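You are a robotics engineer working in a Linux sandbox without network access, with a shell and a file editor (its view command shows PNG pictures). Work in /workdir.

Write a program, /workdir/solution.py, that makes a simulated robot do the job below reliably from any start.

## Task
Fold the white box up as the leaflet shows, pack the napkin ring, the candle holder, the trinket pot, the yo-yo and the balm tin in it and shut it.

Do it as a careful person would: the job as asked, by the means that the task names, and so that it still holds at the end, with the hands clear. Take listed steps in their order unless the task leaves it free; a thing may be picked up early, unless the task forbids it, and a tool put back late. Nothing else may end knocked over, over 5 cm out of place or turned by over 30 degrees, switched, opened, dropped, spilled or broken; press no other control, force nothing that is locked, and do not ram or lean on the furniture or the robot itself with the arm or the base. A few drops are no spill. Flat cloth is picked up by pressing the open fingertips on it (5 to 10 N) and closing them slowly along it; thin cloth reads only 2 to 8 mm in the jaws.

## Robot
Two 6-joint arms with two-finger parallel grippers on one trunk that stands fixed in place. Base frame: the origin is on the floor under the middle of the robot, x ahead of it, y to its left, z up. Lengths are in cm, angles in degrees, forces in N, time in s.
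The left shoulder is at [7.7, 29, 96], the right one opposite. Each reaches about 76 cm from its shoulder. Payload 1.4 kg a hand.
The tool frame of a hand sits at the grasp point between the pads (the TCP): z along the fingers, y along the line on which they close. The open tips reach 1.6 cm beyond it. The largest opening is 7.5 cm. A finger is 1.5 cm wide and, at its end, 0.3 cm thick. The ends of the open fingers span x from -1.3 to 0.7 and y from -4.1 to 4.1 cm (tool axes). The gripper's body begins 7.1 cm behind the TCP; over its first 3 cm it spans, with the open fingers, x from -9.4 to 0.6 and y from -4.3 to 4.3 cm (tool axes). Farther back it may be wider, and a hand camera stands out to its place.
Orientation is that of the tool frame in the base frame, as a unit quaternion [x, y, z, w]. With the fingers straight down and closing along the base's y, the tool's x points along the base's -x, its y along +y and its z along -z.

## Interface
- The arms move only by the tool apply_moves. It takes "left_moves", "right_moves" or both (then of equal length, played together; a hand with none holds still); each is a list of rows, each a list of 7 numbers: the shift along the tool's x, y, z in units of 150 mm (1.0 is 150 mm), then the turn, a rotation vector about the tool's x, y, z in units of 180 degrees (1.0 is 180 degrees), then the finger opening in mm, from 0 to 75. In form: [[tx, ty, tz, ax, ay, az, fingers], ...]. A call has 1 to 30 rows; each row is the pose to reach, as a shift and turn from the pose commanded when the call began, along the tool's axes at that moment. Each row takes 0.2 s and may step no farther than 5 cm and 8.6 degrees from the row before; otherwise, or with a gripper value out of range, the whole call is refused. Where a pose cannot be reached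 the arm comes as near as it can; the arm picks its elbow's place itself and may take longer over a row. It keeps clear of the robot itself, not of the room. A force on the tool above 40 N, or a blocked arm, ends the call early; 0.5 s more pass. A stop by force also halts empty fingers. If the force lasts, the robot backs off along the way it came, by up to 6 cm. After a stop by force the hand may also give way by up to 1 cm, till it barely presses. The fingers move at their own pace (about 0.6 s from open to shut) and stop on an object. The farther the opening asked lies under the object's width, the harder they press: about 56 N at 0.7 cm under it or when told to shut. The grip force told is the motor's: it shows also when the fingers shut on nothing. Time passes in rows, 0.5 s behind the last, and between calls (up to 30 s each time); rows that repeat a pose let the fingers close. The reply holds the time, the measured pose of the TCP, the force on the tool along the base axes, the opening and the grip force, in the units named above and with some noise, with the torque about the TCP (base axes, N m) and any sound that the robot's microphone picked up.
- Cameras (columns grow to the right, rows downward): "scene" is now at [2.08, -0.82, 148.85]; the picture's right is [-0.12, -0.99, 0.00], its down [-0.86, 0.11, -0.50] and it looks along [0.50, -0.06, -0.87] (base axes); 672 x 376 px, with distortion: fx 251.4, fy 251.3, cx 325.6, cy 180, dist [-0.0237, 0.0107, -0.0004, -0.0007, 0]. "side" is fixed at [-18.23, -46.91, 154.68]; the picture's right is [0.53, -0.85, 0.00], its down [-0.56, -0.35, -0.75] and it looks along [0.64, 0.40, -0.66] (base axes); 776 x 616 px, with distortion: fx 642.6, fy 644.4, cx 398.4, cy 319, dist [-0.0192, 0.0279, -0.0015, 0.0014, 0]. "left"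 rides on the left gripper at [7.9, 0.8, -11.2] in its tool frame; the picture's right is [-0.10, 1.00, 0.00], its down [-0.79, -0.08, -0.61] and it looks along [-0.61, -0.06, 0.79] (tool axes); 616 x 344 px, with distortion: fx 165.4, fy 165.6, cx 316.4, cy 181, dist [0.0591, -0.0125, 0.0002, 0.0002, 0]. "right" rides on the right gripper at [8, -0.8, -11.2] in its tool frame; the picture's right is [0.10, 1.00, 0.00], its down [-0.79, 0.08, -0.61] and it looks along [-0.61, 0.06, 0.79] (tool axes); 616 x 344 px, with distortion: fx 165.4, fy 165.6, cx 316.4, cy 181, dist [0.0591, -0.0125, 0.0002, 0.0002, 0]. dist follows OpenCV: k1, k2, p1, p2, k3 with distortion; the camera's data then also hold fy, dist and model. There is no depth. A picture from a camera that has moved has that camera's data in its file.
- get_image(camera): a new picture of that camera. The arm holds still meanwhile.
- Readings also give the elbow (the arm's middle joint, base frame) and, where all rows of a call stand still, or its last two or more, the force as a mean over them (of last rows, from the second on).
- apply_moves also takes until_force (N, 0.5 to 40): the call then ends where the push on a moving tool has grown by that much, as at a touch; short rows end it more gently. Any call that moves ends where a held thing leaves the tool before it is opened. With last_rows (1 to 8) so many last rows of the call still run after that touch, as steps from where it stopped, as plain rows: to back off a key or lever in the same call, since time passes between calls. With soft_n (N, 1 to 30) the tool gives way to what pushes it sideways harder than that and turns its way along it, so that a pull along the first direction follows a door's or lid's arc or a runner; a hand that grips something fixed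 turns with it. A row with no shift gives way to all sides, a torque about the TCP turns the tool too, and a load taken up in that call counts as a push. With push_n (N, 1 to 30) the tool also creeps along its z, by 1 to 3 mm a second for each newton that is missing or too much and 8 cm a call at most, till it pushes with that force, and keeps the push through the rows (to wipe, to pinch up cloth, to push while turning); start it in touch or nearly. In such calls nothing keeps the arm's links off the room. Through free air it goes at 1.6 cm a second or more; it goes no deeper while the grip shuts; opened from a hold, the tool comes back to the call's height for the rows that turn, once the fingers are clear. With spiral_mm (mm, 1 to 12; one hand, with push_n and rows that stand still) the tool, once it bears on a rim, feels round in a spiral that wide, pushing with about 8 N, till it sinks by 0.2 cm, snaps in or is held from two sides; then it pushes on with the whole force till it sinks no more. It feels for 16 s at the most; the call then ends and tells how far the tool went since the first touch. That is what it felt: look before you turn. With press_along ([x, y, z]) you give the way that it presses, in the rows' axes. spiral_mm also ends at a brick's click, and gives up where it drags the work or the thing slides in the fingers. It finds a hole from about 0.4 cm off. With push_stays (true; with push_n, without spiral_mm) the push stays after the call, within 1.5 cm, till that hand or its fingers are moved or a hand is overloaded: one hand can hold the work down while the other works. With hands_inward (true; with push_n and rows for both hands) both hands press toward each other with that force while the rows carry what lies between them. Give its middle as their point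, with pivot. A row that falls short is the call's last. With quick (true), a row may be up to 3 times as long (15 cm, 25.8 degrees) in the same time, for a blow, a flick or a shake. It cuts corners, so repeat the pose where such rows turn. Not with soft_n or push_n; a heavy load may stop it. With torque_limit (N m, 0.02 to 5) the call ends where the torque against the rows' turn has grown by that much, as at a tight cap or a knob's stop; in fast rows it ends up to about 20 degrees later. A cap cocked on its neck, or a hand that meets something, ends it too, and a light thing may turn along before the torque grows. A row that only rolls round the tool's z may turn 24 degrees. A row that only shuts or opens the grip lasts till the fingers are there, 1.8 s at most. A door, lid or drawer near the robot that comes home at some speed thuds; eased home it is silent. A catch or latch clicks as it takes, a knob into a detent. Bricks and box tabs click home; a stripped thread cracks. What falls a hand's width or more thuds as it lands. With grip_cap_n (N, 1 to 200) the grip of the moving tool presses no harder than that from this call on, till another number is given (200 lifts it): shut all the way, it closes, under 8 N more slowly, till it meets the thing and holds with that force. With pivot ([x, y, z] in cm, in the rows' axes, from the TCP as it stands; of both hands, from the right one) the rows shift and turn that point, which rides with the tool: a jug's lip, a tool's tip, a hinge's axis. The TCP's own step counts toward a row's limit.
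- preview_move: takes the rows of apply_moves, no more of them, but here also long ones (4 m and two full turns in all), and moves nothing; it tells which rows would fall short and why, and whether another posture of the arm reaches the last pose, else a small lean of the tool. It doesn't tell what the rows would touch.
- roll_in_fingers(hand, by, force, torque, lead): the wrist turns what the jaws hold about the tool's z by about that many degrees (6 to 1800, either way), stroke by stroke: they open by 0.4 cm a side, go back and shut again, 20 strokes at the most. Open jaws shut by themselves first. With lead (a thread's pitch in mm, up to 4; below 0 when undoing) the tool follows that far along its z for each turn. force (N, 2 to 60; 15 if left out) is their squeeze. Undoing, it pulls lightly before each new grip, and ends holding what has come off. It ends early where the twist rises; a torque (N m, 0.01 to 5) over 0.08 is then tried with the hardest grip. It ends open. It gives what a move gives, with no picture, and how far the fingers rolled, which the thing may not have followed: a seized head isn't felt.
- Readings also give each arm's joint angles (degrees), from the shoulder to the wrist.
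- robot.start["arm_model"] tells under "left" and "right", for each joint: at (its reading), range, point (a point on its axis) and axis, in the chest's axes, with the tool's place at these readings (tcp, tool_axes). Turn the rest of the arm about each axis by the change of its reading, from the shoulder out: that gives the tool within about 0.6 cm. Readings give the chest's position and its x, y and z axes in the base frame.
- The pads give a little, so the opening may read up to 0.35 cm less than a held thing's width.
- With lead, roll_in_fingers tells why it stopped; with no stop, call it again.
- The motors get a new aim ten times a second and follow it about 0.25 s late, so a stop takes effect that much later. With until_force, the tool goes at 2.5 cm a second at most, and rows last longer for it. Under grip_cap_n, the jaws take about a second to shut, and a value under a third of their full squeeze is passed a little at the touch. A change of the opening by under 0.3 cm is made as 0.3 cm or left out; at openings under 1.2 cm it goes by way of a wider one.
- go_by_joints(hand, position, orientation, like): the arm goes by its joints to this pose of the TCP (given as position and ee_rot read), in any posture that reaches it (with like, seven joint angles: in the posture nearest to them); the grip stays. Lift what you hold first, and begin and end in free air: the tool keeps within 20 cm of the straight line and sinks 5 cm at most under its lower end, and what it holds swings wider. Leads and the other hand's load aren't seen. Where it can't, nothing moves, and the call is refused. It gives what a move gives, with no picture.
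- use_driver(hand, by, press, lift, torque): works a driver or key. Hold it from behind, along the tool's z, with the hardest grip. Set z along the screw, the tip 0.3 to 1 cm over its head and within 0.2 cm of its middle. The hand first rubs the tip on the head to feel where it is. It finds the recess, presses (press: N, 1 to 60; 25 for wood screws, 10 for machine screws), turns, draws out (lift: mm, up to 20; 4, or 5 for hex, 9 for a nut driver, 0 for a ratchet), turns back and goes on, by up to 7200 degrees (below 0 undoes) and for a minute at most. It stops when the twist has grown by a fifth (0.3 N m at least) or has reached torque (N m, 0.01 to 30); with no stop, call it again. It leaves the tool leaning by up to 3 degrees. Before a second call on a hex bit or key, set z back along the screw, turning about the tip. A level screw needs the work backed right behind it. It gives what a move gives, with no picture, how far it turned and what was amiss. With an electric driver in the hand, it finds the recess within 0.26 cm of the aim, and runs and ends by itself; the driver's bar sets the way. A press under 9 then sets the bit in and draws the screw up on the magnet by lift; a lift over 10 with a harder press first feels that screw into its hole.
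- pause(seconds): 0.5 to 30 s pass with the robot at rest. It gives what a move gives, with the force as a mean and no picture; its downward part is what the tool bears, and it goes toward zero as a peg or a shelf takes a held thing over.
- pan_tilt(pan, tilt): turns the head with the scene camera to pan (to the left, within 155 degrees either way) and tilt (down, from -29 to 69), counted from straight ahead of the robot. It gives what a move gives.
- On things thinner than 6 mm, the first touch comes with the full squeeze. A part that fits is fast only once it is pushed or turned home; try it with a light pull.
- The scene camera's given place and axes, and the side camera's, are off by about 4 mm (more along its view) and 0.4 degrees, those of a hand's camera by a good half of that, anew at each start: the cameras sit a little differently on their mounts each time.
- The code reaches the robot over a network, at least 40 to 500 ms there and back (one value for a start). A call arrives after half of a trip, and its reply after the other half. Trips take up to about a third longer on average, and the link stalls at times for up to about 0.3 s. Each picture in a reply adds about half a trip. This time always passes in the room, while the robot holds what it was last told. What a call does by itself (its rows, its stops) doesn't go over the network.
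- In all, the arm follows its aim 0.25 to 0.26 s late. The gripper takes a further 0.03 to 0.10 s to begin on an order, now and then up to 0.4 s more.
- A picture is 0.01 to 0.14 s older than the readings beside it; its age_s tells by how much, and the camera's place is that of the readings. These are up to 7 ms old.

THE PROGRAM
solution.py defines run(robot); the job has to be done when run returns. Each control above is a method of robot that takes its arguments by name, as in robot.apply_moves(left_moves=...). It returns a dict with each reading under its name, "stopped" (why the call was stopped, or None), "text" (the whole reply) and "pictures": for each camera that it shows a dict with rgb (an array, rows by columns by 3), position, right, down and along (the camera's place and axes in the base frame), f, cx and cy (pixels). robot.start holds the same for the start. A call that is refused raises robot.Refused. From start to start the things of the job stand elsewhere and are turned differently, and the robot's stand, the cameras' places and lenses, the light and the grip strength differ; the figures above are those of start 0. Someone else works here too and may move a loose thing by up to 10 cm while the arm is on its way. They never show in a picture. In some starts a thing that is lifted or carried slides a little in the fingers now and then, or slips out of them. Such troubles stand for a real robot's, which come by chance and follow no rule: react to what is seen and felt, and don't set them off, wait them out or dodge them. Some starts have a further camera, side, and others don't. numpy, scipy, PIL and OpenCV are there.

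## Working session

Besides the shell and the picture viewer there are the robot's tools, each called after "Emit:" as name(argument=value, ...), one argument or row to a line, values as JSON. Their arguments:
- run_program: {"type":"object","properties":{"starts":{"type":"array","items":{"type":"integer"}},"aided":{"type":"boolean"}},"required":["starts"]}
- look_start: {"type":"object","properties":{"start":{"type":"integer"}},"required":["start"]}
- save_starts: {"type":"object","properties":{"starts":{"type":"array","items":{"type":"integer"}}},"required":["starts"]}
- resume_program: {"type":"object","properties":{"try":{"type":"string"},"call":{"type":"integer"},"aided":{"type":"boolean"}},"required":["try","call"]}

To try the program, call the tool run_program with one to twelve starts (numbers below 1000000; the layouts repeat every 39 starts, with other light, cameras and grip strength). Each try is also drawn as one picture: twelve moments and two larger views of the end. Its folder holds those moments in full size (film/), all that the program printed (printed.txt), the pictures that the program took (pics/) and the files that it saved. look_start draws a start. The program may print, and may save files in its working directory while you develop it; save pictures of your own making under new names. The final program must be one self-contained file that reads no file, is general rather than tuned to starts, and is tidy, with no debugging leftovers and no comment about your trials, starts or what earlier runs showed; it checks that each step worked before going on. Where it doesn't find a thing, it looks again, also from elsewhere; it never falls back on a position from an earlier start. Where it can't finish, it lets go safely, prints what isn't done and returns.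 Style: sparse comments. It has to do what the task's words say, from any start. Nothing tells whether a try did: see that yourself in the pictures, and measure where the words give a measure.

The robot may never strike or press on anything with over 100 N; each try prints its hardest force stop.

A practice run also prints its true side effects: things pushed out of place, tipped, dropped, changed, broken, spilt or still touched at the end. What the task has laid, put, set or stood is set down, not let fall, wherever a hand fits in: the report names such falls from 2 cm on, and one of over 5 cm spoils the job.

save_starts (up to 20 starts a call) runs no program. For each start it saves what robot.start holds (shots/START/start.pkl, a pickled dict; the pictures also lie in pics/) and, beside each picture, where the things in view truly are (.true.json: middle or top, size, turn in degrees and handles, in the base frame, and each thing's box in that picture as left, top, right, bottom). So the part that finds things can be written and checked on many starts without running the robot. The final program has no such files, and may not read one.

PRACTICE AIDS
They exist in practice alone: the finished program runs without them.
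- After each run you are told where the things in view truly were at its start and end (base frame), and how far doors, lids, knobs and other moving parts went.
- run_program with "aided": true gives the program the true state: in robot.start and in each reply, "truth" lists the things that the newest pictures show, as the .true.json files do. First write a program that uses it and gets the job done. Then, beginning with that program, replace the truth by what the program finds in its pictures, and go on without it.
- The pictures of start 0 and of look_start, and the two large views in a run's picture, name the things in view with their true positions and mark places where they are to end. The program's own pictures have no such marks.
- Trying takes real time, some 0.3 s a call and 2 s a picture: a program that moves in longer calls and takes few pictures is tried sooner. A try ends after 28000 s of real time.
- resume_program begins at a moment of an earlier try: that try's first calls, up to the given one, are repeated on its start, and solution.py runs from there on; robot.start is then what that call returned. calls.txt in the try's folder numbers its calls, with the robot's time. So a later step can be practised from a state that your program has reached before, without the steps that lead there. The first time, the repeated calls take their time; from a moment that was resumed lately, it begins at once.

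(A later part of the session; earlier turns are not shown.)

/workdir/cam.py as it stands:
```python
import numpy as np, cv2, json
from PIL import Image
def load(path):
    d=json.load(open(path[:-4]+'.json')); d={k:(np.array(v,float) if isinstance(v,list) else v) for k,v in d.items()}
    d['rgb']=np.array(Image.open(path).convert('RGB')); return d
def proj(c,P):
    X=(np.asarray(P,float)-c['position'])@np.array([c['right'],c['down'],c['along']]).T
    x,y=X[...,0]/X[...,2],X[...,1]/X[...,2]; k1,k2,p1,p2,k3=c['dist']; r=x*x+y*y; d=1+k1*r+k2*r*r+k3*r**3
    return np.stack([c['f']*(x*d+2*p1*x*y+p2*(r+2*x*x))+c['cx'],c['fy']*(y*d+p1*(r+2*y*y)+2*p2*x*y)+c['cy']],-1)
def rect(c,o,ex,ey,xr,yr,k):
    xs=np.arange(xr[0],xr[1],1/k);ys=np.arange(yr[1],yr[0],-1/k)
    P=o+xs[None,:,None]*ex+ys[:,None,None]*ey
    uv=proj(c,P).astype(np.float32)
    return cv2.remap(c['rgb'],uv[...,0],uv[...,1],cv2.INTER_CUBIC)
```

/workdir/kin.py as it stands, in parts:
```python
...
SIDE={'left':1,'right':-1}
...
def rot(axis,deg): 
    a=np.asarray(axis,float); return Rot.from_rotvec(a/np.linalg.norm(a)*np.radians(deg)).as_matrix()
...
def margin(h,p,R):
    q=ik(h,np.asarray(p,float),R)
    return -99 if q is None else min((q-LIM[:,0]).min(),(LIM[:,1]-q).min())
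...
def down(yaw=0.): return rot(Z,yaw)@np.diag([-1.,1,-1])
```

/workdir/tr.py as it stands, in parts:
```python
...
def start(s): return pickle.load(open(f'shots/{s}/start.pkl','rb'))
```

```bash
cd /workdir; cat > bot.py <<'E'
import pickle, time
np.set_printoptions(precision=2,suppress=True,linewidth=170)
def between(a,b,t):
    return a[0]+(b[0]-a[0])*t, a[1]@Rot.from_rotvec(Rot.from_matrix(a[1].T@b[1]).as_rotvec()*t).as_matrix()
def angle(A,B): return np.degrees(Rot.from_matrix(A.T@B).magnitude())
class Bot:
    def __init__(s,robot,cmd=None):
        s.r=robot; s.last=robot.start; s.log=[]; s.T={}
        s.cmd=cmd or {h:s.pose(h) for h in SIDE}
        s.g={h:min(75.,10*robot.start[h+'_width']) for h in SIDE}; s.note(robot.start)
    def note(s,r):
        for t in r.get('truth',[]): s.T[t['name'].replace('white box ','')]=t
    def pose(s,h): return np.array(s.last[h+'_position'],float),Rot.from_quat(s.last[h+'_ee_rot']).as_matrix()
    def pic(s,c,tag=''):
        r=s.r.get_image(camera=c); s.note(r); p=r['pictures'][c]
        s.log.append(dict(tag=tag,cam=c,pic=p,cmd=dict(s.cmd),read={k:v for k,v in s.last.items() if k not in('pictures','text','truth')},truth=r.get('truth')))
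        return p
    def save(s): pickle.dump(s.log,open('log.pkl','wb'))
    def path(s,h,way,g=None,step=3.,turn=8.,hold=0,**kw):
        if g is not None: s.g[h]=g
        poses=[]; a=s.cmd[h]
        for b in way:
            b=(np.array(b[0],float),b[1])
            n=int(max(1,np.ceil(np.linalg.norm(b[0]-a[0])/step),np.ceil(angle(a[1],b[1])/turn)))
            poses+=[between(a,b,k/n) for k in range(1,n+1)]; a=b
        poses+=[a]*hold
        m=min(margin(h,*p) for p in poses)
        if m<0: print('UNREACHABLE',h,m,[round(margin(h,*p)) for p in poses]); s.save(); raise RuntimeError
        for i in range(0,len(poses),30):
            p0,R0=s.cmd[h]
            rows=[[*(R0.T@(p-p0)/15),*(Rot.from_matrix(R0.T@R).as_rotvec()/np.pi),s.g[h]] for p,R in poses[i:i+30]]
            s.last=s.r.apply_moves(**{h+'_moves':np.array(rows).tolist()},**kw); s.cmd[h]=poses[i:i+30][-1]; s.note(s.last)
            odd={k:v for k,v in s.last.items() if not k.startswith(('left_','right_','chest','head','time','text','truth','pictures')) and 'allow a turn' not in k and v}
            if odd: print('  !!',odd)
            if s.last['stopped']: s.cmd[h]=s.pose(h); break
        return s.last
    def go(s,h,p=None,R=None,**kw):
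        return s.path(h,[(s.cmd[h][0] if p is None else p,s.cmd[h][1] if R is None else R)],**kw)
    def show(s,h,tag=''):
        p,R=s.pose(h); c,C=s.cmd[h]
        print(f"{s.last['time_s']:6.1f} {tag} {h} cmd",c,'err',p-c,'rot',np.degrees(Rot.from_matrix(R@C.T).as_rotvec()).round(1),'F',s.last[h+'_wrist_force'],'w',s.last[h+'_width'])
    def angles(s,tag=''):
        b=s.T['white box']
        print('   ',tag,b['centre'],b['yaw'],'tilt',b['tilt'],{''.join(w[0] for w in k.split()) if k!='lid' else k:t['now'] for k,t in s.T.items() if 'now' in t and abs(t['now'])>.5})
    def settle(s,h,p,R,n=2):
        p=np.array(p,float)
        for _ in range(n):
            q,Q=s.pose(h); s.go(h,s.cmd[h][0]+p-q,R@Q.T@s.cmd[h][1])
E
cat > mk.sh <<'E'
#!/bin/bash
cat kin.py bot.py "$@" > solution.py
E
chmod +x mk.sh; cat > e1.py <<'E'
def run(robot):
    b=Bot(robot); L,Rr='left','right'
    b.go(L,[56,17,86],rot(Y,-50)@down(0)); b.show(L); b.pic(L,'leaflet')
    b.go(L,[58,17,80],rot(Y,-55)@down(0)); b.show(L); b.pic(L,'leaflet')
    for p,R in [([43,14,88],down(0)),([38,14,82],down(0)),([46,14,82],down(0)),([43,14,82],down(70)),([43,14,82],down(-70)),([43,14,82],rot(Y,-40)@down(0)),([43,14,82],rot(X,30)@down(0)),([43,14,82],rot(X,-30)@down(0))]:
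        b.go(L,p,R); b.show(L); b.pic(L,'cal')
    b.go(L,[43,14,80],down(0),g=0); b.show(L)
    for z in np.arange(77.5,73,-.4):
        b.go(L,[43,14,z],hold=2); b.show(L)
    b.pic(L,'press'); b.pic('side')
    for z in np.arange(73.5,77.6,.8):
        b.go(L,[43,14,z],hold=2); b.show(L)
    b.go(L,[40,14,88],down(0),g=75)
    b.go(Rr,[38,-8,88],down(0)); b.show(Rr); b.pic(Rr,'cal')
    b.go(Rr,[42,0,86],rot(X,40)@down(90)); b.show(Rr); b.pic(Rr,'grip')
    b.go(L,[40,14,88],down(-90),g=75);  b.pic(Rr,'grip'); b.pic('side')
    b.go(L,g=0,hold=4);  b.pic(Rr,'grip')
    b.save()
E
./mk.sh e1.py
```

```text
(no output)
```

Emit:
run_program(
  starts=[18],
  aided=true,
)

```text
start 18: the program ran to its end; ended at 76 s after 51 calls; force stops 0; side effects: none; picture: runs/004_start18/film.png
truly, at the start (base frame, cm): white box middle [43.2, 14.3, 74.1], turned 0.0 degrees; napkin ring middle [43.9, -11.1, 75.0], turned 19.0 degrees; white box inside top [43.2, 14.5, 74.3], turned 0.0 degrees; candle holder middle [39.9, -19.8, 75.0], turned 83.0 degrees; trinket pot middle [32.2, -21.1, 75.1], turned 50.0 degrees; yo-yo middle [50.5, -20.5, 75.1], turned 174.0 degrees; balm tin middle [53.4, -11.1, 74.9], turned 50.0 degrees; white box left front ear middle [32.9, 3.9, 74.1], turned to -0.0 degrees (shut 90.0, open 0.0); white box left side middle [33.0, 14.4, 74.1], turned to -0.0 degrees (shut 90.0, open 0.0); white box front wall middle [43.1, 3.8, 74.1], turned to -0.0 degrees (shut 90.0, open 0.0); white box wall top middle [43.1, 1.0, 74.1], turned to -0.0 degrees (shut 90.0, open 0.0); white box inner wall middle [43.1, -1.9, 74.1], turned to -0.0 degrees (shut 90.0, open 0.0); white box left back ear middle [33.0, 24.8, 74.1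], turned to 0.0 degrees (shut 90.0, open 0.0); white box back wall middle [43.2, 24.8, 74.1], turned to -0.0 degrees (shut 90.0, open 0.0); white box right front ear middle [53.3, 3.8, 74.1], turned to -0.0 degrees (shut 90.0, open 0.0); white box right side middle [53.4, 14.3, 74.1], turned to -0.0 degrees (shut 90.0, open 0.0)
truly, at the end (base frame, cm): white box middle [43.2, 14.3, 74.1], turned 0.0 degrees; napkin ring middle [43.9, -11.1, 75.0], turned 19.0 degrees; white box inside top [43.2, 14.5, 74.3], turned 0.0 degrees; candle holder middle [39.9, -19.8, 75.0], turned 83.0 degrees; trinket pot middle [32.2, -21.1, 75.1], turned 50.0 degrees; yo-yo middle [50.5, -20.5, 75.1], turned 174.0 degrees; balm tin middle [53.4, -11.1, 74.9], turned 50.0 degrees; white box wall top middle [43.1, 1.0, 74.2], turned to -0.0 degrees (shut 90.0, open 0.0); white box inner wall middle [43.1, -1.9, 74.2], turned to -0.0 degrees (shut 90.0, open 0.0); white box front wall middle [43.1, 3.8, 74.2], turned to 0.0 degrees (shut 90.0, open 0.0); white box left front ear middle [32.9, 3.9, 74.2], turned to 0.0 degrees (shut 90.0, open 0.0); white box left side middle [33.0, 14.4, 74.2], turned to 0.1 degrees (shut 90.0, open 0.0); white box right front ear middle [53.3, 3.8, 74.2], turned to 0.0 degrees (shut 90.0, open 0.0); white box back wall middle [43.2, 24.8, 74.2], turned to 0.0 degrees (shut 90.0, open 0.0); white box right side middle [53.4, 14.3, 74.2], turned to 0.0 degrees (shut 90.0, open 0.0); white box left back ear middle [33.0, 24.8, 74.2], turned to 0.1 degrees (shut 90.0, open 0.0)
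truly, parts that move: white box left front ear turns from 90 (shut) to 0 (open) degrees: -0 at the start, -0 to -0 on the way, 0 at the end; white box left side turns from 90 (shut) to 0 (open) degrees: -0 at the start, -0 to 0.1 on the way, 0.1 at the end; white box front wall turns from 90 (shut) to 0 (open) degrees: -0 at the start, -0 to -0 on the way, 0 at the end; white box wall top turns from 90 (shut) to 0 (open) degrees: -0 at the start, -0 to -0 on the way, -0 at the end; white box inner wall turns from 90 (shut) to 0 (open) degrees: -0 at the start, -0 to -0 on the way, -0 at the end; white box left back ear turns from 90 (shut) to 0 (open) degrees: 0 at the start, 0 to 0.1 on the way, 0.1 at the end; white box back wall turns from 90 (shut) to 0 (open) degrees: -0 at the start, -0 to 0.1 on the way, 0 at the end; white box right front ear turns from 90 (shut) to 0 (open) degrees: -0 at the start, -0 to -0 on the way, 0 at the end
.1] w 7.49
  23.2  left cmd [43. 14. 82.] err [-0.7   0.06 -0.45] rot [ 1.1  2.2 -2. ] F [3.1, -1.9, -1.3] w 7.49
  25.9  left cmd [43. 14. 82.] err [ 0.86 -0.68 -0.24] rot [-2.5 -2.2 -0.5] F [-3.2, 2.7, 0.0] w 7.49
  28.8  left cmd [43. 14. 82.] err [-0.21  0.55 -0.31] rot [2.3 1.3 0.8] F [5.8, -0.8, -1.5] w 7.49
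  31.1  left cmd [43. 14. 80.] err [ 0.19 -0.35  0.13] rot [-1.3 -0.5 -0.6] F [-5.8, 2.1, 0.6] w 0.0
  32.5  left cmd [43.  14.  77.5] err [-0.07 -0.05  0.12] rot [-0.2  0.2 -0.5] F [-1.4, 0.4, 1.8] w 0.0
  33.9  left cmd [43.  14.  77.1] err [-0.17  0.05  0.12] rot [-0.2  0.2 -0.5] F [-0.7, 0.4, 2.6] w 0.0
  35.4  left cmd [43.  14.  76.7] err [-0.13  0.01  0.15] rot [-0.2  0.1 -0.5] F [0.4, 0.9, 2.5] w 0.0
  37.0  left cmd [43.  14.  76.3] err [-0.09  0.01  0.2 ] rot [-0.2  0.2 -0.5] F [-1.0, 0.2, 1.7] w 0.0
  38.4  left cmd [43.  14.  75.9] err [-0.09  0.    0.22] rot [-0.2  0.2 -0.5] F [-0.4, 0.5, 2.0] w 0.0
  39.8  left cmd [43.  14.  75.5] err [-0.15 -0.07  0.37] rot [-0.2  0.3 -0.5] F [-3.7, 2.4, 8.5] w 0.0
  41.3  left cmd [43.  14.  75.1] err [-0.19 -0.05  0.7 ] rot [-0.1  0.5 -0.5] F [1.0, 0.7, 13.5] w 0.0
  42.7  left cmd [43.  14.  74.7] err [-0.18  0.04  1.04] rot [-0.1  0.5 -0.3] F [-1.5, 1.6, 19.1] w 0.0
  44.2  left cmd [43.  14.  74.3] err [-0.23 -0.05  1.38] rot [-0.   0.7 -0.5] F [-1.6, 1.3, 26.5] w 0.0
  45.6  left cmd [43.  14.  73.9] err [-0.48  0.07  1.61] rot [ 0.1  1.3 -0.5] F [0.6, 1.2, 28.9] w 0.0
  47.0  left cmd [43.  14.  73.5] err [-0.64  0.09  1.69] rot [ 0.2  1.7 -0.5] F [0.9, 1.0, 30.8] w 0.0
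  48.5  left cmd [43.  14.  73.1] err [-0.66  0.13  1.99] rot [ 0.3  1.9 -0.3] F [-2.3, 2.8, 36.2] w 0.0
  50.9  left cmd [43.  14.  73.5] err [-0.68  0.11  1.65] rot [ 0.1  1.7 -0.5] F [1.6, 0.3, 31.3] w 0.0
  52.4  left cmd [43.  14.  74.3] err [-0.36  0.01  1.33] rot [-0.2  0.8 -0.5] F [2.8, -0.5, 24.6] w 0.0
  53.8  left cmd [43.  14.  75.1] err [-0.2  -0.08  0.69] rot [-0.3  0.3 -0.3] F [1.5, 0.7, 14.8] w 0.0
  55.3  left cmd [43.  14.  75.9] err [-0.14 -0.08  0.04] rot [-0.3  0.2 -0.5] F [-0.7, 0.1, 2.0] w 0.0
  56.7  left cmd [43.  14.  76.7] err [-0.09 -0.13 -0.24] rot [-0.5  0.2 -0.5] F [0.5, -0.7, -2.9] w 0.0
  58.2  left cmd [43.  14.  77.5] err [-0.13 -0.16 -0.26] rot [-0.5  0.1 -0.5] F [2.4, -0.8, -2.3] w 0.0
  63.9  right cmd [38. -8. 88.] err [0.19 0.21 0.21] rot [ 0.8 -0.5  0.9] F [-3.9, -2.2, -0.7] w 7.49
  67.9  right cmd [42.  0. 86.] err [-0.18 -0.24  0.  ] rot [-1.2  0.8 -1.8] F [-4.7, -2.7, 0.3] w 7.49
```

```bash
cd /workdir; d=$(ls -d runs/* | tail -1); ls $d $d/pics; cat $d/printed.txt
```

```text
runs/004_start18:
calls.txt
film
film.png
log.pkl
pics
printed.txt
solution.py

runs/004_start18/pics:
000_left.json
000_left.png
000_right.json
000_right.png
000_scene.json
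000_scene.png
000_side.json
000_side.png
002_left.json
002_left.png
004_left.json
004_left.png
007_left.json
007_left.png
009_left.json
009_left.png
011_left.json
011_left.png
014_left.json
014_left.png
017_left.json
017_left.png
019_left.json
019_left.png
022_left.json
022_left.png
024_left.json
024_left.png
042_left.json
042_left.png
043_side.json
043_side.png
054_right.json
054_right.png
057_right.json
057_right.png
059_right.json
059_right.png
060_side.json
060_side.png
063_right.json
063_right.png
   2.7  left cmd [56. 17. 86.] err [-0.68  0.01 -0.58] rot [-0.1  2.5  0.3] F [-0.1, -0.5, 2.8] w 7.49
   4.6  left cmd [58. 17. 80.] err [-0.63 -0.13 -0.27] rot [-0.   2.1 -0.2] F [-0.8, -0.7, 2.7] w 7.49
   7.4  left cmd [43. 14. 88.] err [ 1.07 -0.06  0.04] rot [-0.2 -2.6 -0.5] F [-6.0, 3.1, -0.9] w 7.49
   9.6  left cmd [38. 14. 82.] err [-0.58  0.61  0.01] rot [ 1.1  1.8 -0.6] F [5.1, -1.3, -0.7] w 7.49
  11.6  left cmd [46. 14. 82.] err [ 0.2  -0.12 -0.01] rot [-0.3 -1.5  0.5] F [-3.7, 2.0, -0.6] w 7.49
  14.8  left cmd [43. 14. 82.] err [-0.48  0.22 -0.13] rot [ 0.4  1.  -1.9] F [5.2, -0.4, -1.9] w 7.49
  19.8  left cmd [43. 14. 82.] err [-0.26  0.12 -0.18] rot [0.6 0.7 1.8] F [4.7, -2.9, -1.1] w 7.49
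  23.2  left cmd [43. 14. 82.] err [-0.7   0.06 -0.45] rot [ 1.1  2.2 -2. ] F [3.1, -1.9, -1.3] w 7.49
  25.9  left cmd [43. 14. 82.] err [ 0.86 -0.68 -0.24] rot [-2.5 -2.2 -0.5] F [-3.2, 2.7, 0.0] w 7.49
  28.8  left cmd [43. 14. 82.] err [-0.21  0.55 -0.31] rot [2.3 1.3 0.8] F [5.8, -0.8, -1.5] w 7.49
  31.1  left cmd [43. 14. 80.] err [ 0.19 -0.35  0.13] rot [-1.3 -0.5 -0.6] F [-5.8, 2.1, 0.6] w 0.0
  32.5  left cmd [43.  14.  77.5] err [-0.07 -0.05  0.12] rot [-0.2  0.2 -0.5] F [-1.4, 0.4, 1.8] w 0.0
  33.9  left cmd [43.  14.  77.1] err [-0.17  0.05  0.12] rot [-0.2  0.2 -0.5] F [-0.7, 0.4, 2.6] w 0.0
  35.4  left cmd [43.  14.  76.7] err [-0.13  0.01  0.15] rot [-0.2  0.1 -0.5] F [0.4, 0.9, 2.5] w 0.0
  37.0  left cmd [43.  14.  76.3] err [-0.09  0.01  0.2 ] rot [-0.2  0.2 -0.5] F [-1.0, 0.2, 1.7] w 0.0
  38.4  left cmd [43.  14.  75.9] err [-0.09  0.    0.22] rot [-0.2  0.2 -0.5] F [-0.4, 0.5, 2.0] w 0.0
  39.8  left cmd [43.  14.  75.5] err [-0.15 -0.07  0.37] rot [-0.2  0.3 -0.5] F [-3.7, 2.4, 8.5] w 0.0
  41.3  left cmd [43.  14.  75.1] err [-0.19 -0.05  0.7 ] rot [-0.1  0.5 -0.5] F [1.0, 0.7, 13.5] w 0.0
  42.7  left cmd [43.  14.  74.7] err [-0.18  0.04  1.04] rot [-0.1  0.5 -0.3] F [-1.5, 1.6, 19.1] w 0.0
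  44.2  left cmd [43.  14.  74.3] err [-0.23 -0.05  1.38] rot [-0.   0.7 -0.5] F [-1.6, 1.3, 26.5] w 0.0
  45.6  left cmd [43.  14.  73.9] err [-0.48  0.07  1.61] rot [ 0.1  1.3 -0.5] F [0.6, 1.2, 28.9] w 0.0
  47.0  left cmd [43.  14.  73.5] err [-0.64  0.09  1.69] rot [ 0.2  1.7 -0.5] F [0.9, 1.0, 30.8] w 0.0
  48.5  left cmd [43.  14.  73.1] err [-0.66  0.13  1.99] rot [ 0.3  1.9 -0.3] F [-2.3, 2.8, 36.2] w 0.0
  50.9  left cmd [43.  14.  73.5] err [-0.68  0.11  1.65] rot [ 0.1  1.7 -0.5] F [1.6, 0.3, 31.3] w 0.0
  52.4  left cmd [43.  14.  74.3] err [-0.36  0.01  1.33] rot [-0.2  0.8 -0.5] F [2.8, -0.5, 24.6] w 0.0
  53.8  left cmd [43.  14.  75.1] err [-0.2  -0.08  0.69] rot [-0.3  0.3 -0.3] F [1.5, 0.7, 14.8] w 0.0
  55.3  left cmd [43.  14.  75.9] err [-0.14 -0.08  0.04] rot [-0.3  0.2 -0.5] F [-0.7, 0.1, 2.0] w 0.0
  56.7  left cmd [43.  14.  76.7] err [-0.09 -0.13 -0.24] rot [-0.5  0.2 -0.5] F [0.5, -0.7, -2.9] w 0.0
  58.2  left cmd [43.  14.  77.5] err [-0.13 -0.16 -0.26] rot [-0.5  0.1 -0.5] F [2.4, -0.8, -2.3] w 0.0
  63.9  right cmd [38. -8. 88.] err [0.19 0.21 0.21] rot [ 0.8 -0.5  0.9] F [-3.9, -2.2, -0.7] w 7.49
  67.9  right cmd [42.  0. 86.] err [-0.18 -0.24  0.  ] rot [-1.2  0.8 -1.8] F [-4.7, -2.7, 0.3] w 7.49
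```

```bash
cd /workdir; cat > mont.py <<'E'
import sys,glob
from PIL import Image, ImageDraw
def mont(ims,cols,out='v/a.png',k=1,labels=None):
    ims=[Image.open(i) if isinstance(i,str) else (i if isinstance(i,Image.Image) else Image.fromarray(i)) for i in ims]
    ims=[i.resize((int(i.width*k),int(i.height*k)),Image.LANCZOS) for i in ims]
    w=max(i.width for i in ims);h=max(i.height for i in ims)
    W=Image.new('RGB',(w*cols,h*((len(ims)+cols-1)//cols)))
    for j,i in enumerate(ims):
        W.paste(i,(w*(j%cols),h*(j//cols)))
        if labels: ImageDraw.Draw(W).text((w*(j%cols)+3,h*(j//cols)+2),str(labels[j]),fill=(255,255,0))
    W.save(out)
E
python3 -c "
from mont import *
d='runs/004_start18/pics/'
mont([Image.open(d+f).rotate(180) for f in ['002_left.png','004_left.png']],1,k=2)
mont([d+f for f in ['057_right.png','059_right.png','063_right.png','042_left.png']],2,'v/b.png',k=1.5)
"
```

```text
(no output)
```

View /workdir/v/a.png

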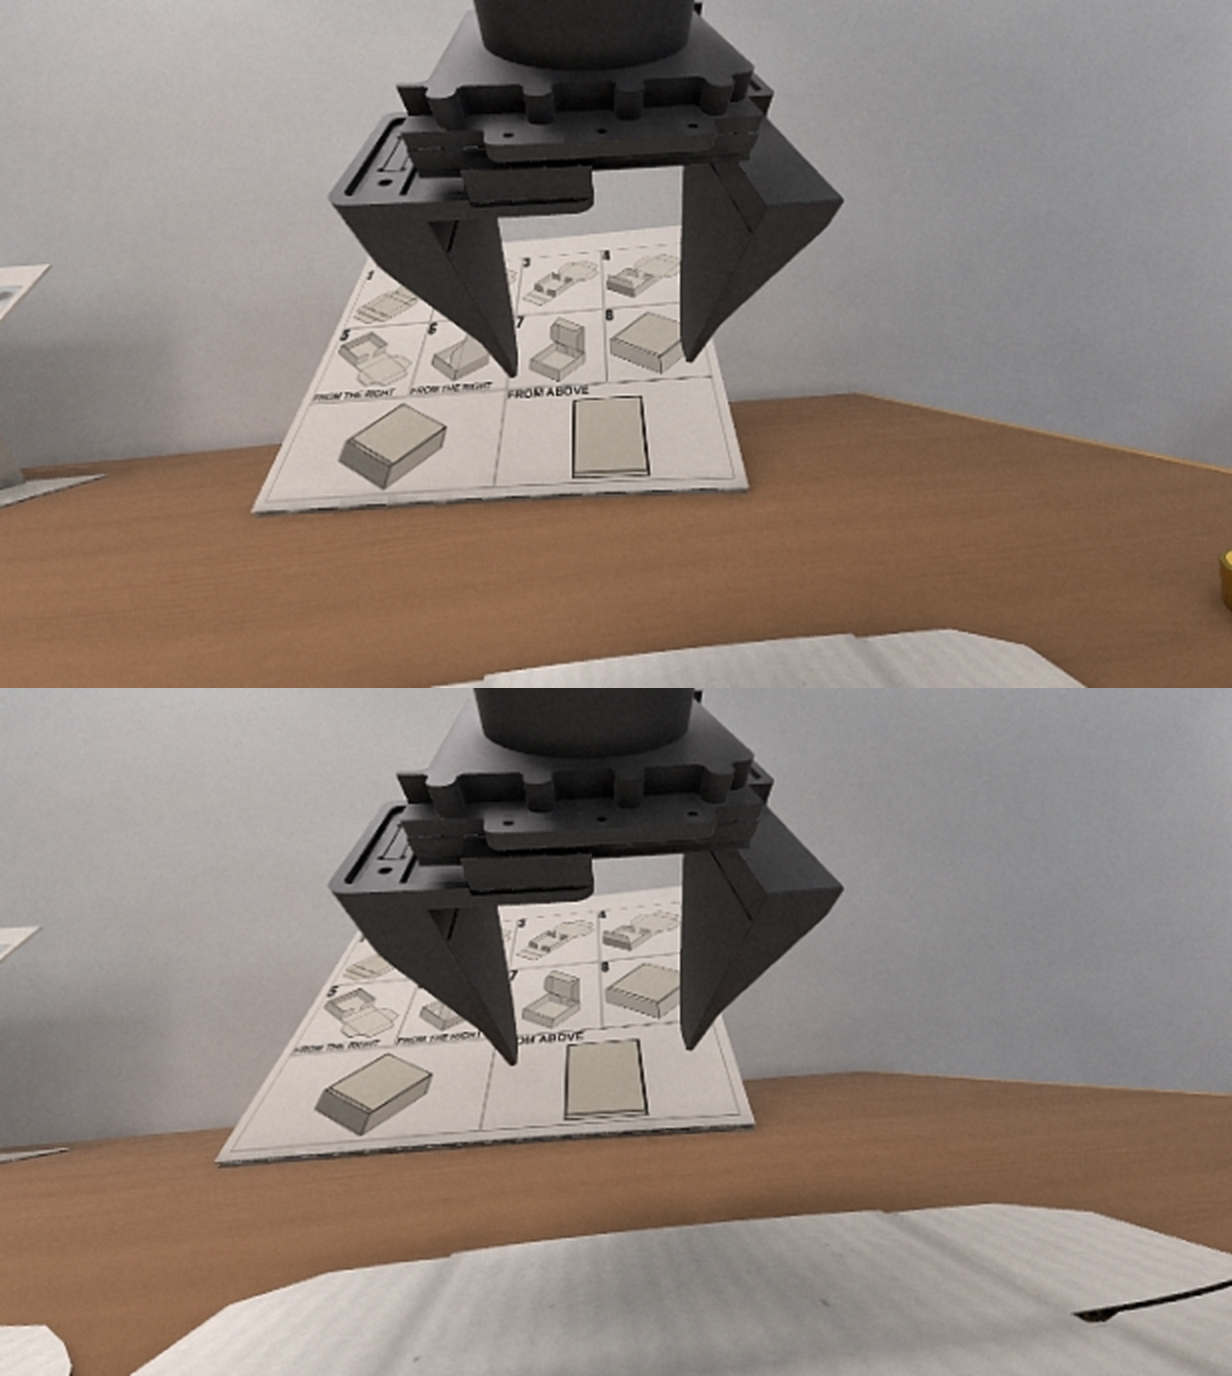

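View /workdir/v/b.png

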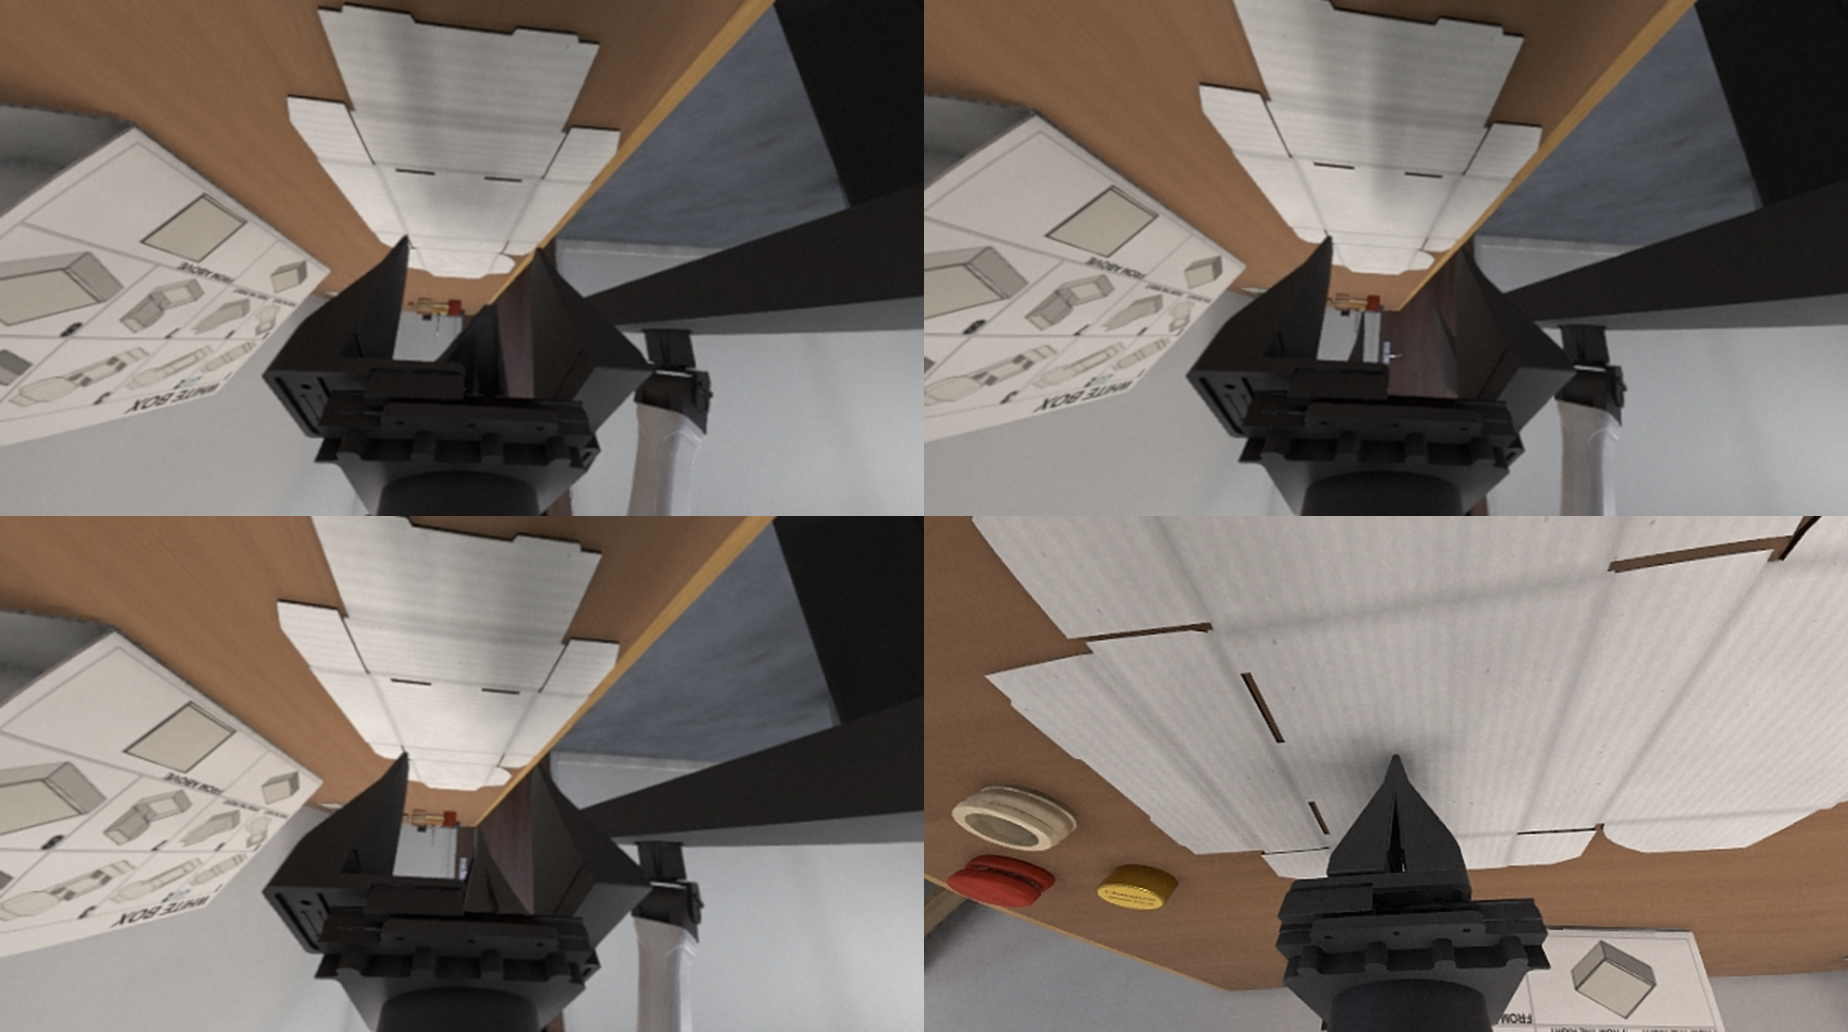

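```bash
cd /workdir; python3 -c "
from cam import *; from tr import *; from mont import *
from scipy.spatial.transform import Rotation as Rot
c=[]
for s in range(39):
  st=start(s); cam=st['pictures']['side']
  for h in ['left','right']:
    p=np.array(st[h+'_position']);R=Rot.from_quat(st[h+'_ee_rot']).as_matrix()
    d=R.T@(cam['position']-p); n=np.linalg.norm(d); uv=proj(cam,p-R[:,2]*15); u2=proj(cam,p)
    if 50<uv[0]<720 and 10<uv[1]<560 and u2[1]<600: c.append((s,h,d/n,n))
ims=[];lab=[]
for ax,sg in [(0,1),(0,-1),(1,1),(1,-1)]:
  for s,h,d,n in sorted(c,key=lambda t:-sg*t[2][ax])[:2]:
    st=start(s); cam=st['pictures']['side'];p=np.array(st[h+'_position']);R=Rot.from_quat(st[h+'_ee_rot']).as_matrix()
    im=rect(cam,p,R[:,1-ax],-R[:,2],(-13,11),(-4,24),20)
    im=(255*(im/255.)**.5).astype(np.uint8)
    for x in range(-12,11,2): im[::4,(x+13)*20]=(255,0,0) if x else (0,255,0)
    for y in range(-2,24,2): im[(24-y)*20,::4]=(255,0,0) if y else (0,255,0)
    ims.append(im);lab.append(f'{s} {h} {d.round(2)}')
mont(ims,4,labels=lab)
"
```

```text
(no output)
```

View /workdir/v/a.png

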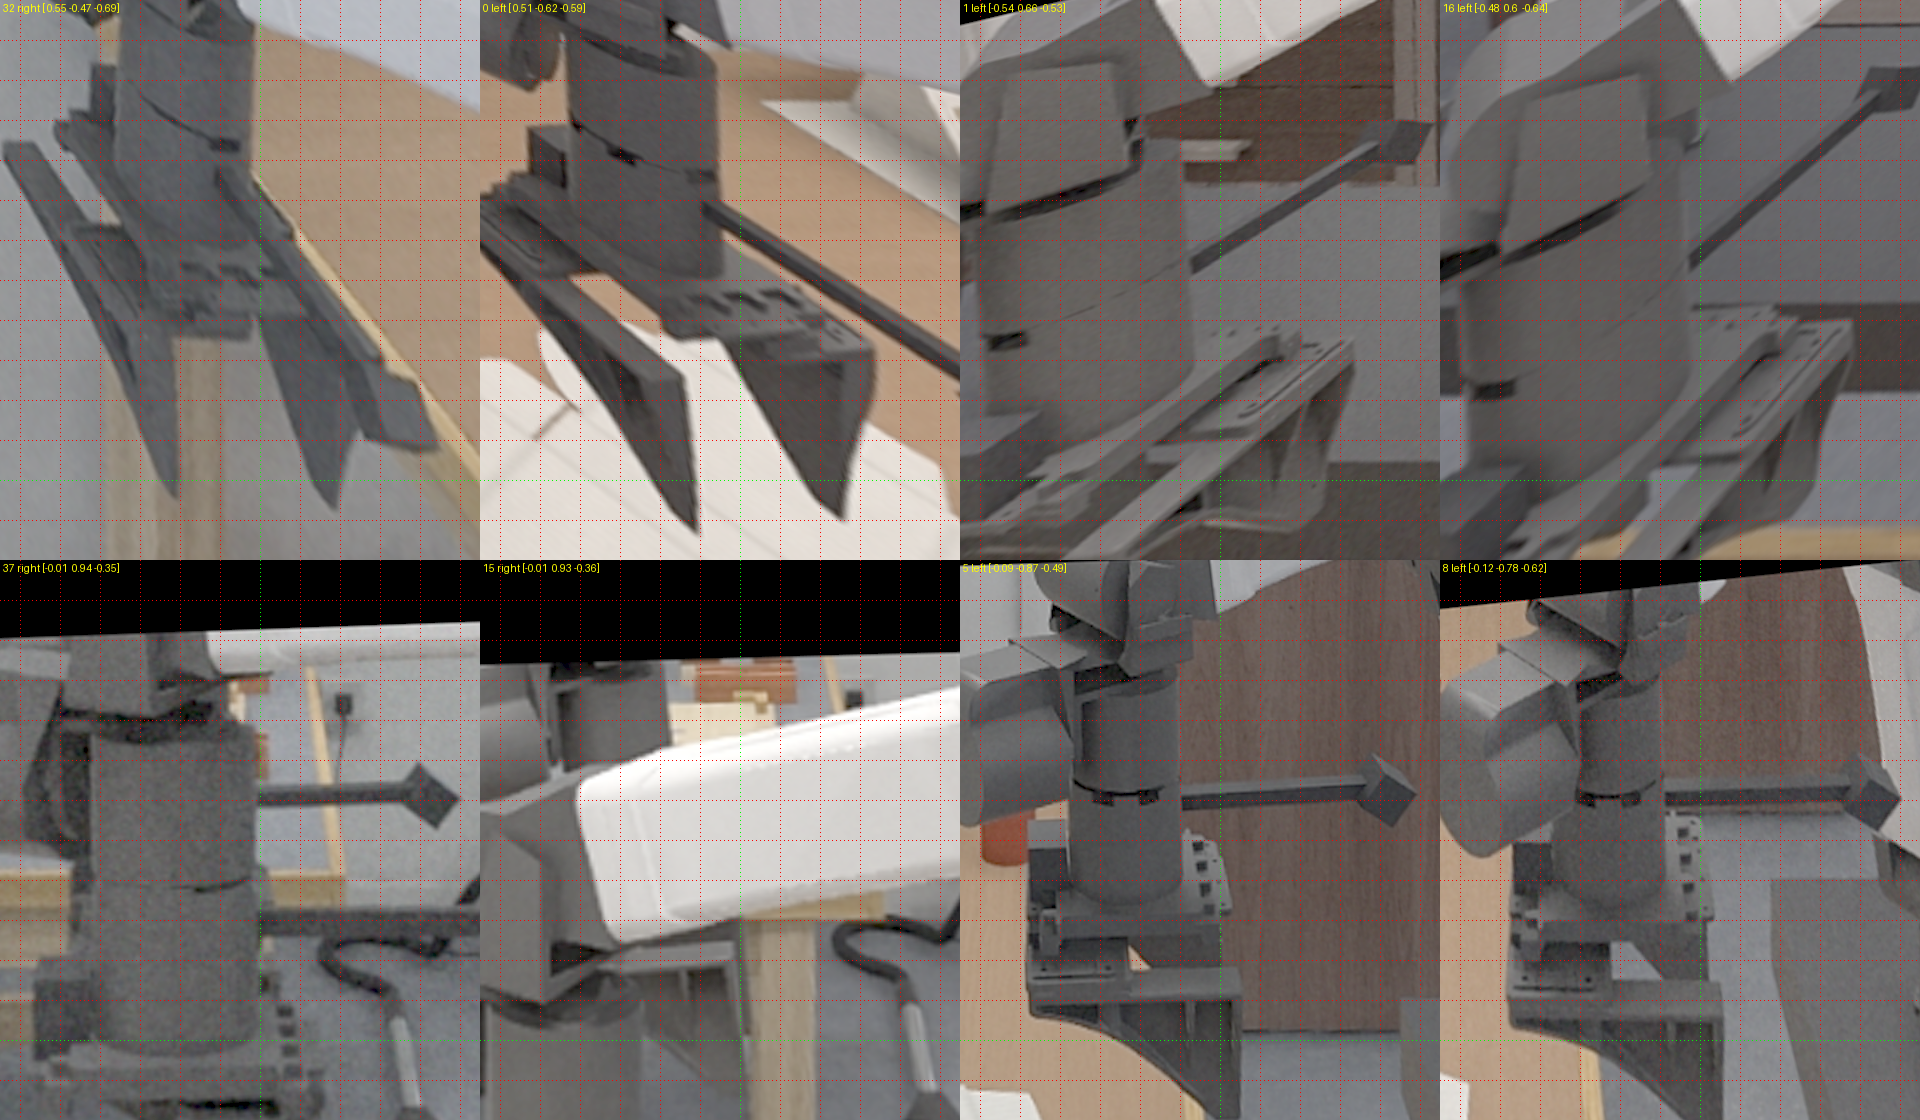

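```bash
cd /workdir; cat > e2.py <<'E'
def run(robot):
    b=Bot(robot); L,Rr='left','right'
    c=np.array([43.15,14.35,74.0]); TIP=np.array([0,0,1.6])
    def tip(p,R): return (c+np.array(p,float)-R@TIP,R)
    RL=rot(Y,-20)@down(0)
    b.path(L,[tip([14,3,12],RL)],g=0)
    RR=rot(Z,60)@rot(Y,-40)@down(0)
    b.path(Rr,[tip([-4,-20,14],RR),tip([-3,-4,4],RR),tip([-3,-4,1],RR)],g=0); b.show(Rr)
    b.path(Rr,[tip([-3,-4,-0.8],RR)],step=.5); b.show(Rr)
    b.path(L,[tip([14.5,3,2],RL)]); b.settle(L,*tip([14.5,3,2],RL),n=1); b.show(L)
    b.pic('side'); b.pic(L)
    b.path(L,[tip([14.5,3,-.2],RL)],step=.5); b.show(L)
    b.path(L,[tip([12.7,3,-.1],RL)],step=.4); b.show(L); b.pic(L); b.angles()
    def arc(a,r): return tip([7.65+r*np.cos(np.radians(a))+.6,3,r*np.sin(np.radians(a))],RL)
    for a in [10,20,30,45,60,75,90]:
        b.path(L,[arc(a,4.3)],step=.4); b.show(L,a); b.angles()
        if a in(10,30,60): b.pic(L)
    for a in [90,110,130,150]:
        b.path(L,[arc(x,3.8) for x in range(70,a+1,10)],step=.8); b.show(L,a); b.angles('in')
        b.path(L,[arc(x,4.5) for x in range(a,30,-10)],step=.8); b.angles('out')
        b.last=robot.pause(seconds=5); b.note(b.last); b.angles('later')
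    b.pic('side')
    b.save()
E
./mk.sh e2.py; cat > last.sh <<'E'
#!/bin/bash
d=$(ls -d runs/* | sort -V | tail -1); echo $d; cat $d/printed.txt
E
chmod +x last.sh
```

```text
(no output)
```

Emit:
run_program(
  starts=[18],
  aided=true,
)

```text
start 18: the program ran to its end; ended at 74 s after 33 calls; force stops 0; side effects: gift box is still touched; picture: runs/005_start18/film.png
truly, at the start (base frame, cm): white box middle [43.2, 14.3, 74.1], turned 0.0 degrees; napkin ring middle [43.9, -11.1, 75.0], turned 19.0 degrees; white box inside top [43.2, 14.5, 74.3], turned 0.0 degrees; candle holder middle [39.9, -19.8, 75.0], turned 83.0 degrees; trinket pot middle [32.2, -21.1, 75.1], turned 50.0 degrees; yo-yo middle [50.5, -20.5, 75.1], turned 174.0 degrees; balm tin middle [53.4, -11.1, 74.9], turned 50.0 degrees; white box left front ear middle [32.9, 3.9, 74.1], turned to -0.0 degrees (shut 90.0, open 0.0); white box left side middle [33.0, 14.4, 74.1], turned to -0.0 degrees (shut 90.0, open 0.0); white box front wall middle [43.1, 3.8, 74.1], turned to -0.0 degrees (shut 90.0, open 0.0); white box wall top middle [43.1, 1.0, 74.1], turned to -0.0 degrees (shut 90.0, open 0.0); white box inner wall middle [43.1, -1.9, 74.1], turned to -0.0 degrees (shut 90.0, open 0.0); white box left back ear middle [33.0, 24.8, 74.1], turned to 0.0 degrees (shut 90.0, open 0.0); white box back wall middle [43.2, 24.8, 74.1], turned to -0.0 degrees (shut 90.0, open 0.0); white box right front ear middle [53.3, 3.8, 74.1], turned to -0.0 degrees (shut 90.0, open 0.0); white box right side middle [53.4, 14.3, 74.1], turned to -0.0 degrees (shut 90.0, open 0.0)
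truly, at the end (base frame, cm): white box middle [45.0, 16.4, 74.1], turned 0.0 degrees; napkin ring middle [43.9, -11.1, 75.0], turned 19.0 degrees; white box inside top [45.0, 16.6, 74.3], turned 0.0 degrees; trinket pot middle [32.2, -21.1, 75.1], turned 50.0 degrees; yo-yo middle [50.5, -20.5, 75.1], turned 174.0 degrees; balm tin middle [53.4, -11.1, 74.9], turned 50.0 degrees; white box right side middle [55.2, 16.4, 74.1], turned to 0.0 degrees (shut 90.0, open 0.0); white box front wall middle [45.0, 6.0, 74.2], turned to 0.0 degrees (shut 90.0, open 0.0); white box left front ear middle [34.8, 5.9, 74.2], turned to 0.0 degrees (shut 90.0, open 0.0); white box wall top middle [45.0, 3.1, 74.2], turned to -0.0 degrees (shut 90.0, open 0.0); white box left side middle [34.7, 16.4, 74.2], turned to 0.1 degrees (shut 90.0, open 0.0); white box inner wall middle [45.0, 0.2, 74.2], turned to -0.0 degrees (shut 90.0, open 0.0); white box right back ear middle [55.1, 26.9, 74.2], turned to 0.2 degrees (shut 90.0, open 0.0); white box right front ear middle [55.2, 5.9, 74.2], turned to 0.0 degrees (shut 90.0, open 0.0); white box back wall middle [44.9, 26.9, 74.1], turned to 0.0 degrees (shut 90.0, open 0.0); white box left back ear middle [34.7, 26.8, 74.2], turned to 0.0 degrees (shut 90.0, open 0.0)
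truly, parts that move: white box left front ear turns from 90 (shut) to 0 (open) degrees: -0 at the start, -0 to -0 on the way, 0 at the end; white box left side turns from 90 (shut) to 0 (open) degrees: -0 at the start, -0 to 0.1 on the way, 0.1 at the end; white box front wall turns from 90 (shut) to 0 (open) degrees: -0 at the start, -0 to -0 on the way, 0 at the end; white box wall top turns from 90 (shut) to 0 (open) degrees: -0 at the start, -0 to -0 on the way, -0 at the end; white box inner wall turns from 90 (shut) to 0 (open) degrees: -0 at the start, -0 to -0 on the way, -0 at the end; white box left back ear turns from 90 (shut) to 0 (open) degrees: 0 at the start, 0 to 0 on the way, 0 at the end; white box back wall turns from 90 (shut) to 0 (open) degrees: -0 at the start, -0 to -0 on the way, 0 at the end; white box right front ear turns from 90 (shut) to 0 (open) degrees: -0 at the start, -0 to -0 on the way, 0 at the end
.29  0.44] rot [-0.3  0.8  0.8] F [-3.8, -4.4, 8.0] w 0.0
  10.1  right cmd [39.64  9.46 74.43] err [0.88 1.12 1.96] rot [ 3.1 -2.1  0.6] F [-4.9, -5.4, 17.4] w 0.0
  12.9  left cmd [57.54 17.12 77.32] err [-0.24  0.03  0.18] rot [-0.4  0.6  0.4] F [3.1, -0.7, 0.2] w 0.0
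  15.8  left cmd [57.1  17.35 75.3 ] err [-0.14  0.09  0.17] rot [-0.   0.4  0.2] F [-8.2, 1.5, 0.8] w 0.0
  17.6  left cmd [55.3  17.35 75.4 ] err [ 0.62 -0.07 -0.04] rot [-0.2 -0.9 -0.2] F [7.1, -1.5, -0.9] w 0.0
     [44.8, 16.2, 74.1] 0.0 tilt 0 {}
  19.6 10 left cmd [55.09 17.35 76.25] err [ 0.3   0.01 -0.29] rot [ 0.  -0.1 -0.2] F [5.9, -1.7, -2.5] w 0.0
     [44.8, 16.2, 74.1] 0.0 tilt 0 {}
  21.3 20 left cmd [54.89 17.35 76.97] err [ 0.28 -0.06 -0.26] rot [ 0.  -0.1 -0.2] F [6.1, -2.1, -1.5] w 0.0
     [44.8, 16.2, 74.1] 0.0 tilt 0 {}
  22.6 30 left cmd [54.58 17.35 77.65] err [ 0.29  0.04 -0.15] rot [-0.1 -0.1 -0.2] F [7.0, -1.9, -1.8] w 0.0
     [44.8, 16.2, 74.1] 0.0 tilt 0 {}
  24.5 45 left cmd [53.89 17.35 78.54] err [ 0.22  0.03 -0.17] rot [-0.1 -0.  -0.2] F [7.4, -1.5, -1.9] w 0.0
     [44.8, 16.3, 74.1] 0.0 tilt 0 {}
  25.9 60 left cmd [53.   17.35 79.23] err [-0.01 -0.12 -0.3 ] rot [-0.1  0.3 -0.4] F [6.4, -0.6, -1.6] w 0.0
     [44.8, 16.3, 74.1] 0.0 tilt 0 {}
  27.8 75 left cmd [51.97 17.35 79.66] err [-0.49  0.07 -0.26] rot [ 0.1  1.1 -0.3] F [6.4, -0.5, -1.1] w 0.0
     [44.8, 16.3, 74.1] 0.0 tilt 0 {}
  29.4 90 left cmd [50.85 17.35 79.8 ] err [-0.33  0.   -0.26] rot [-0.1  1.2 -0.4] F [6.7, -2.3, -1.9] w 0.0
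     [44.8, 16.3, 74.1] 0.0 tilt 0 {}
  31.0 90 left cmd [50.85 17.35 79.3 ] err [-0.43  0.01 -0.29] rot [-0.1  1.2 -0.4] F [6.3, -1.6, -0.6] w 0.0
    in [44.8, 16.3, 74.1] 0.0 tilt 0 {}
    out [44.8, 16.3, 74.1] 0.0 tilt 0 {}
    later [44.9, 16.3, 74.1] 0.0 tilt 0 {}
  41.1 110 left cmd [49.55 17.35 79.07] err [-0.51  0.09 -0.26] rot [-0.   1.4 -0.5] F [5.2, -1.2, -1.9] w 0.0
    in [44.9, 16.3, 74.1] 0.0 tilt 0 {}
    out [44.9, 16.3, 74.1] 0.0 tilt 0 {}
    later [44.9, 16.4, 74.1] 0.0 tilt 0 {}
  52.0 130 left cmd [48.41 17.35 78.41] err [-0.4   0.14 -0.07] rot [-0.   1.2 -0.5] F [4.1, -0.9, -2.3] w 0.0
    in [44.9, 16.4, 74.1] 0.0 tilt 0 {}
    out [44.9, 16.4, 74.1] 0.0 tilt 0 {}
    later [44.9, 16.4, 74.1] 0.0 tilt 0 {}
  63.8 150 left cmd [47.56 17.35 77.4 ] err [-0.44  0.01 -0.17] rot [-0.1  1.4 -0.5] F [5.5, -0.6, -1.6] w 0.0
    in [44.9, 16.4, 74.1] 0.0 tilt 0 {}
    out [44.9, 16.4, 74.1] 0.0 tilt 0 {}
    later [45.0, 16.4, 74.1] 0.0 tilt 0 {}
```

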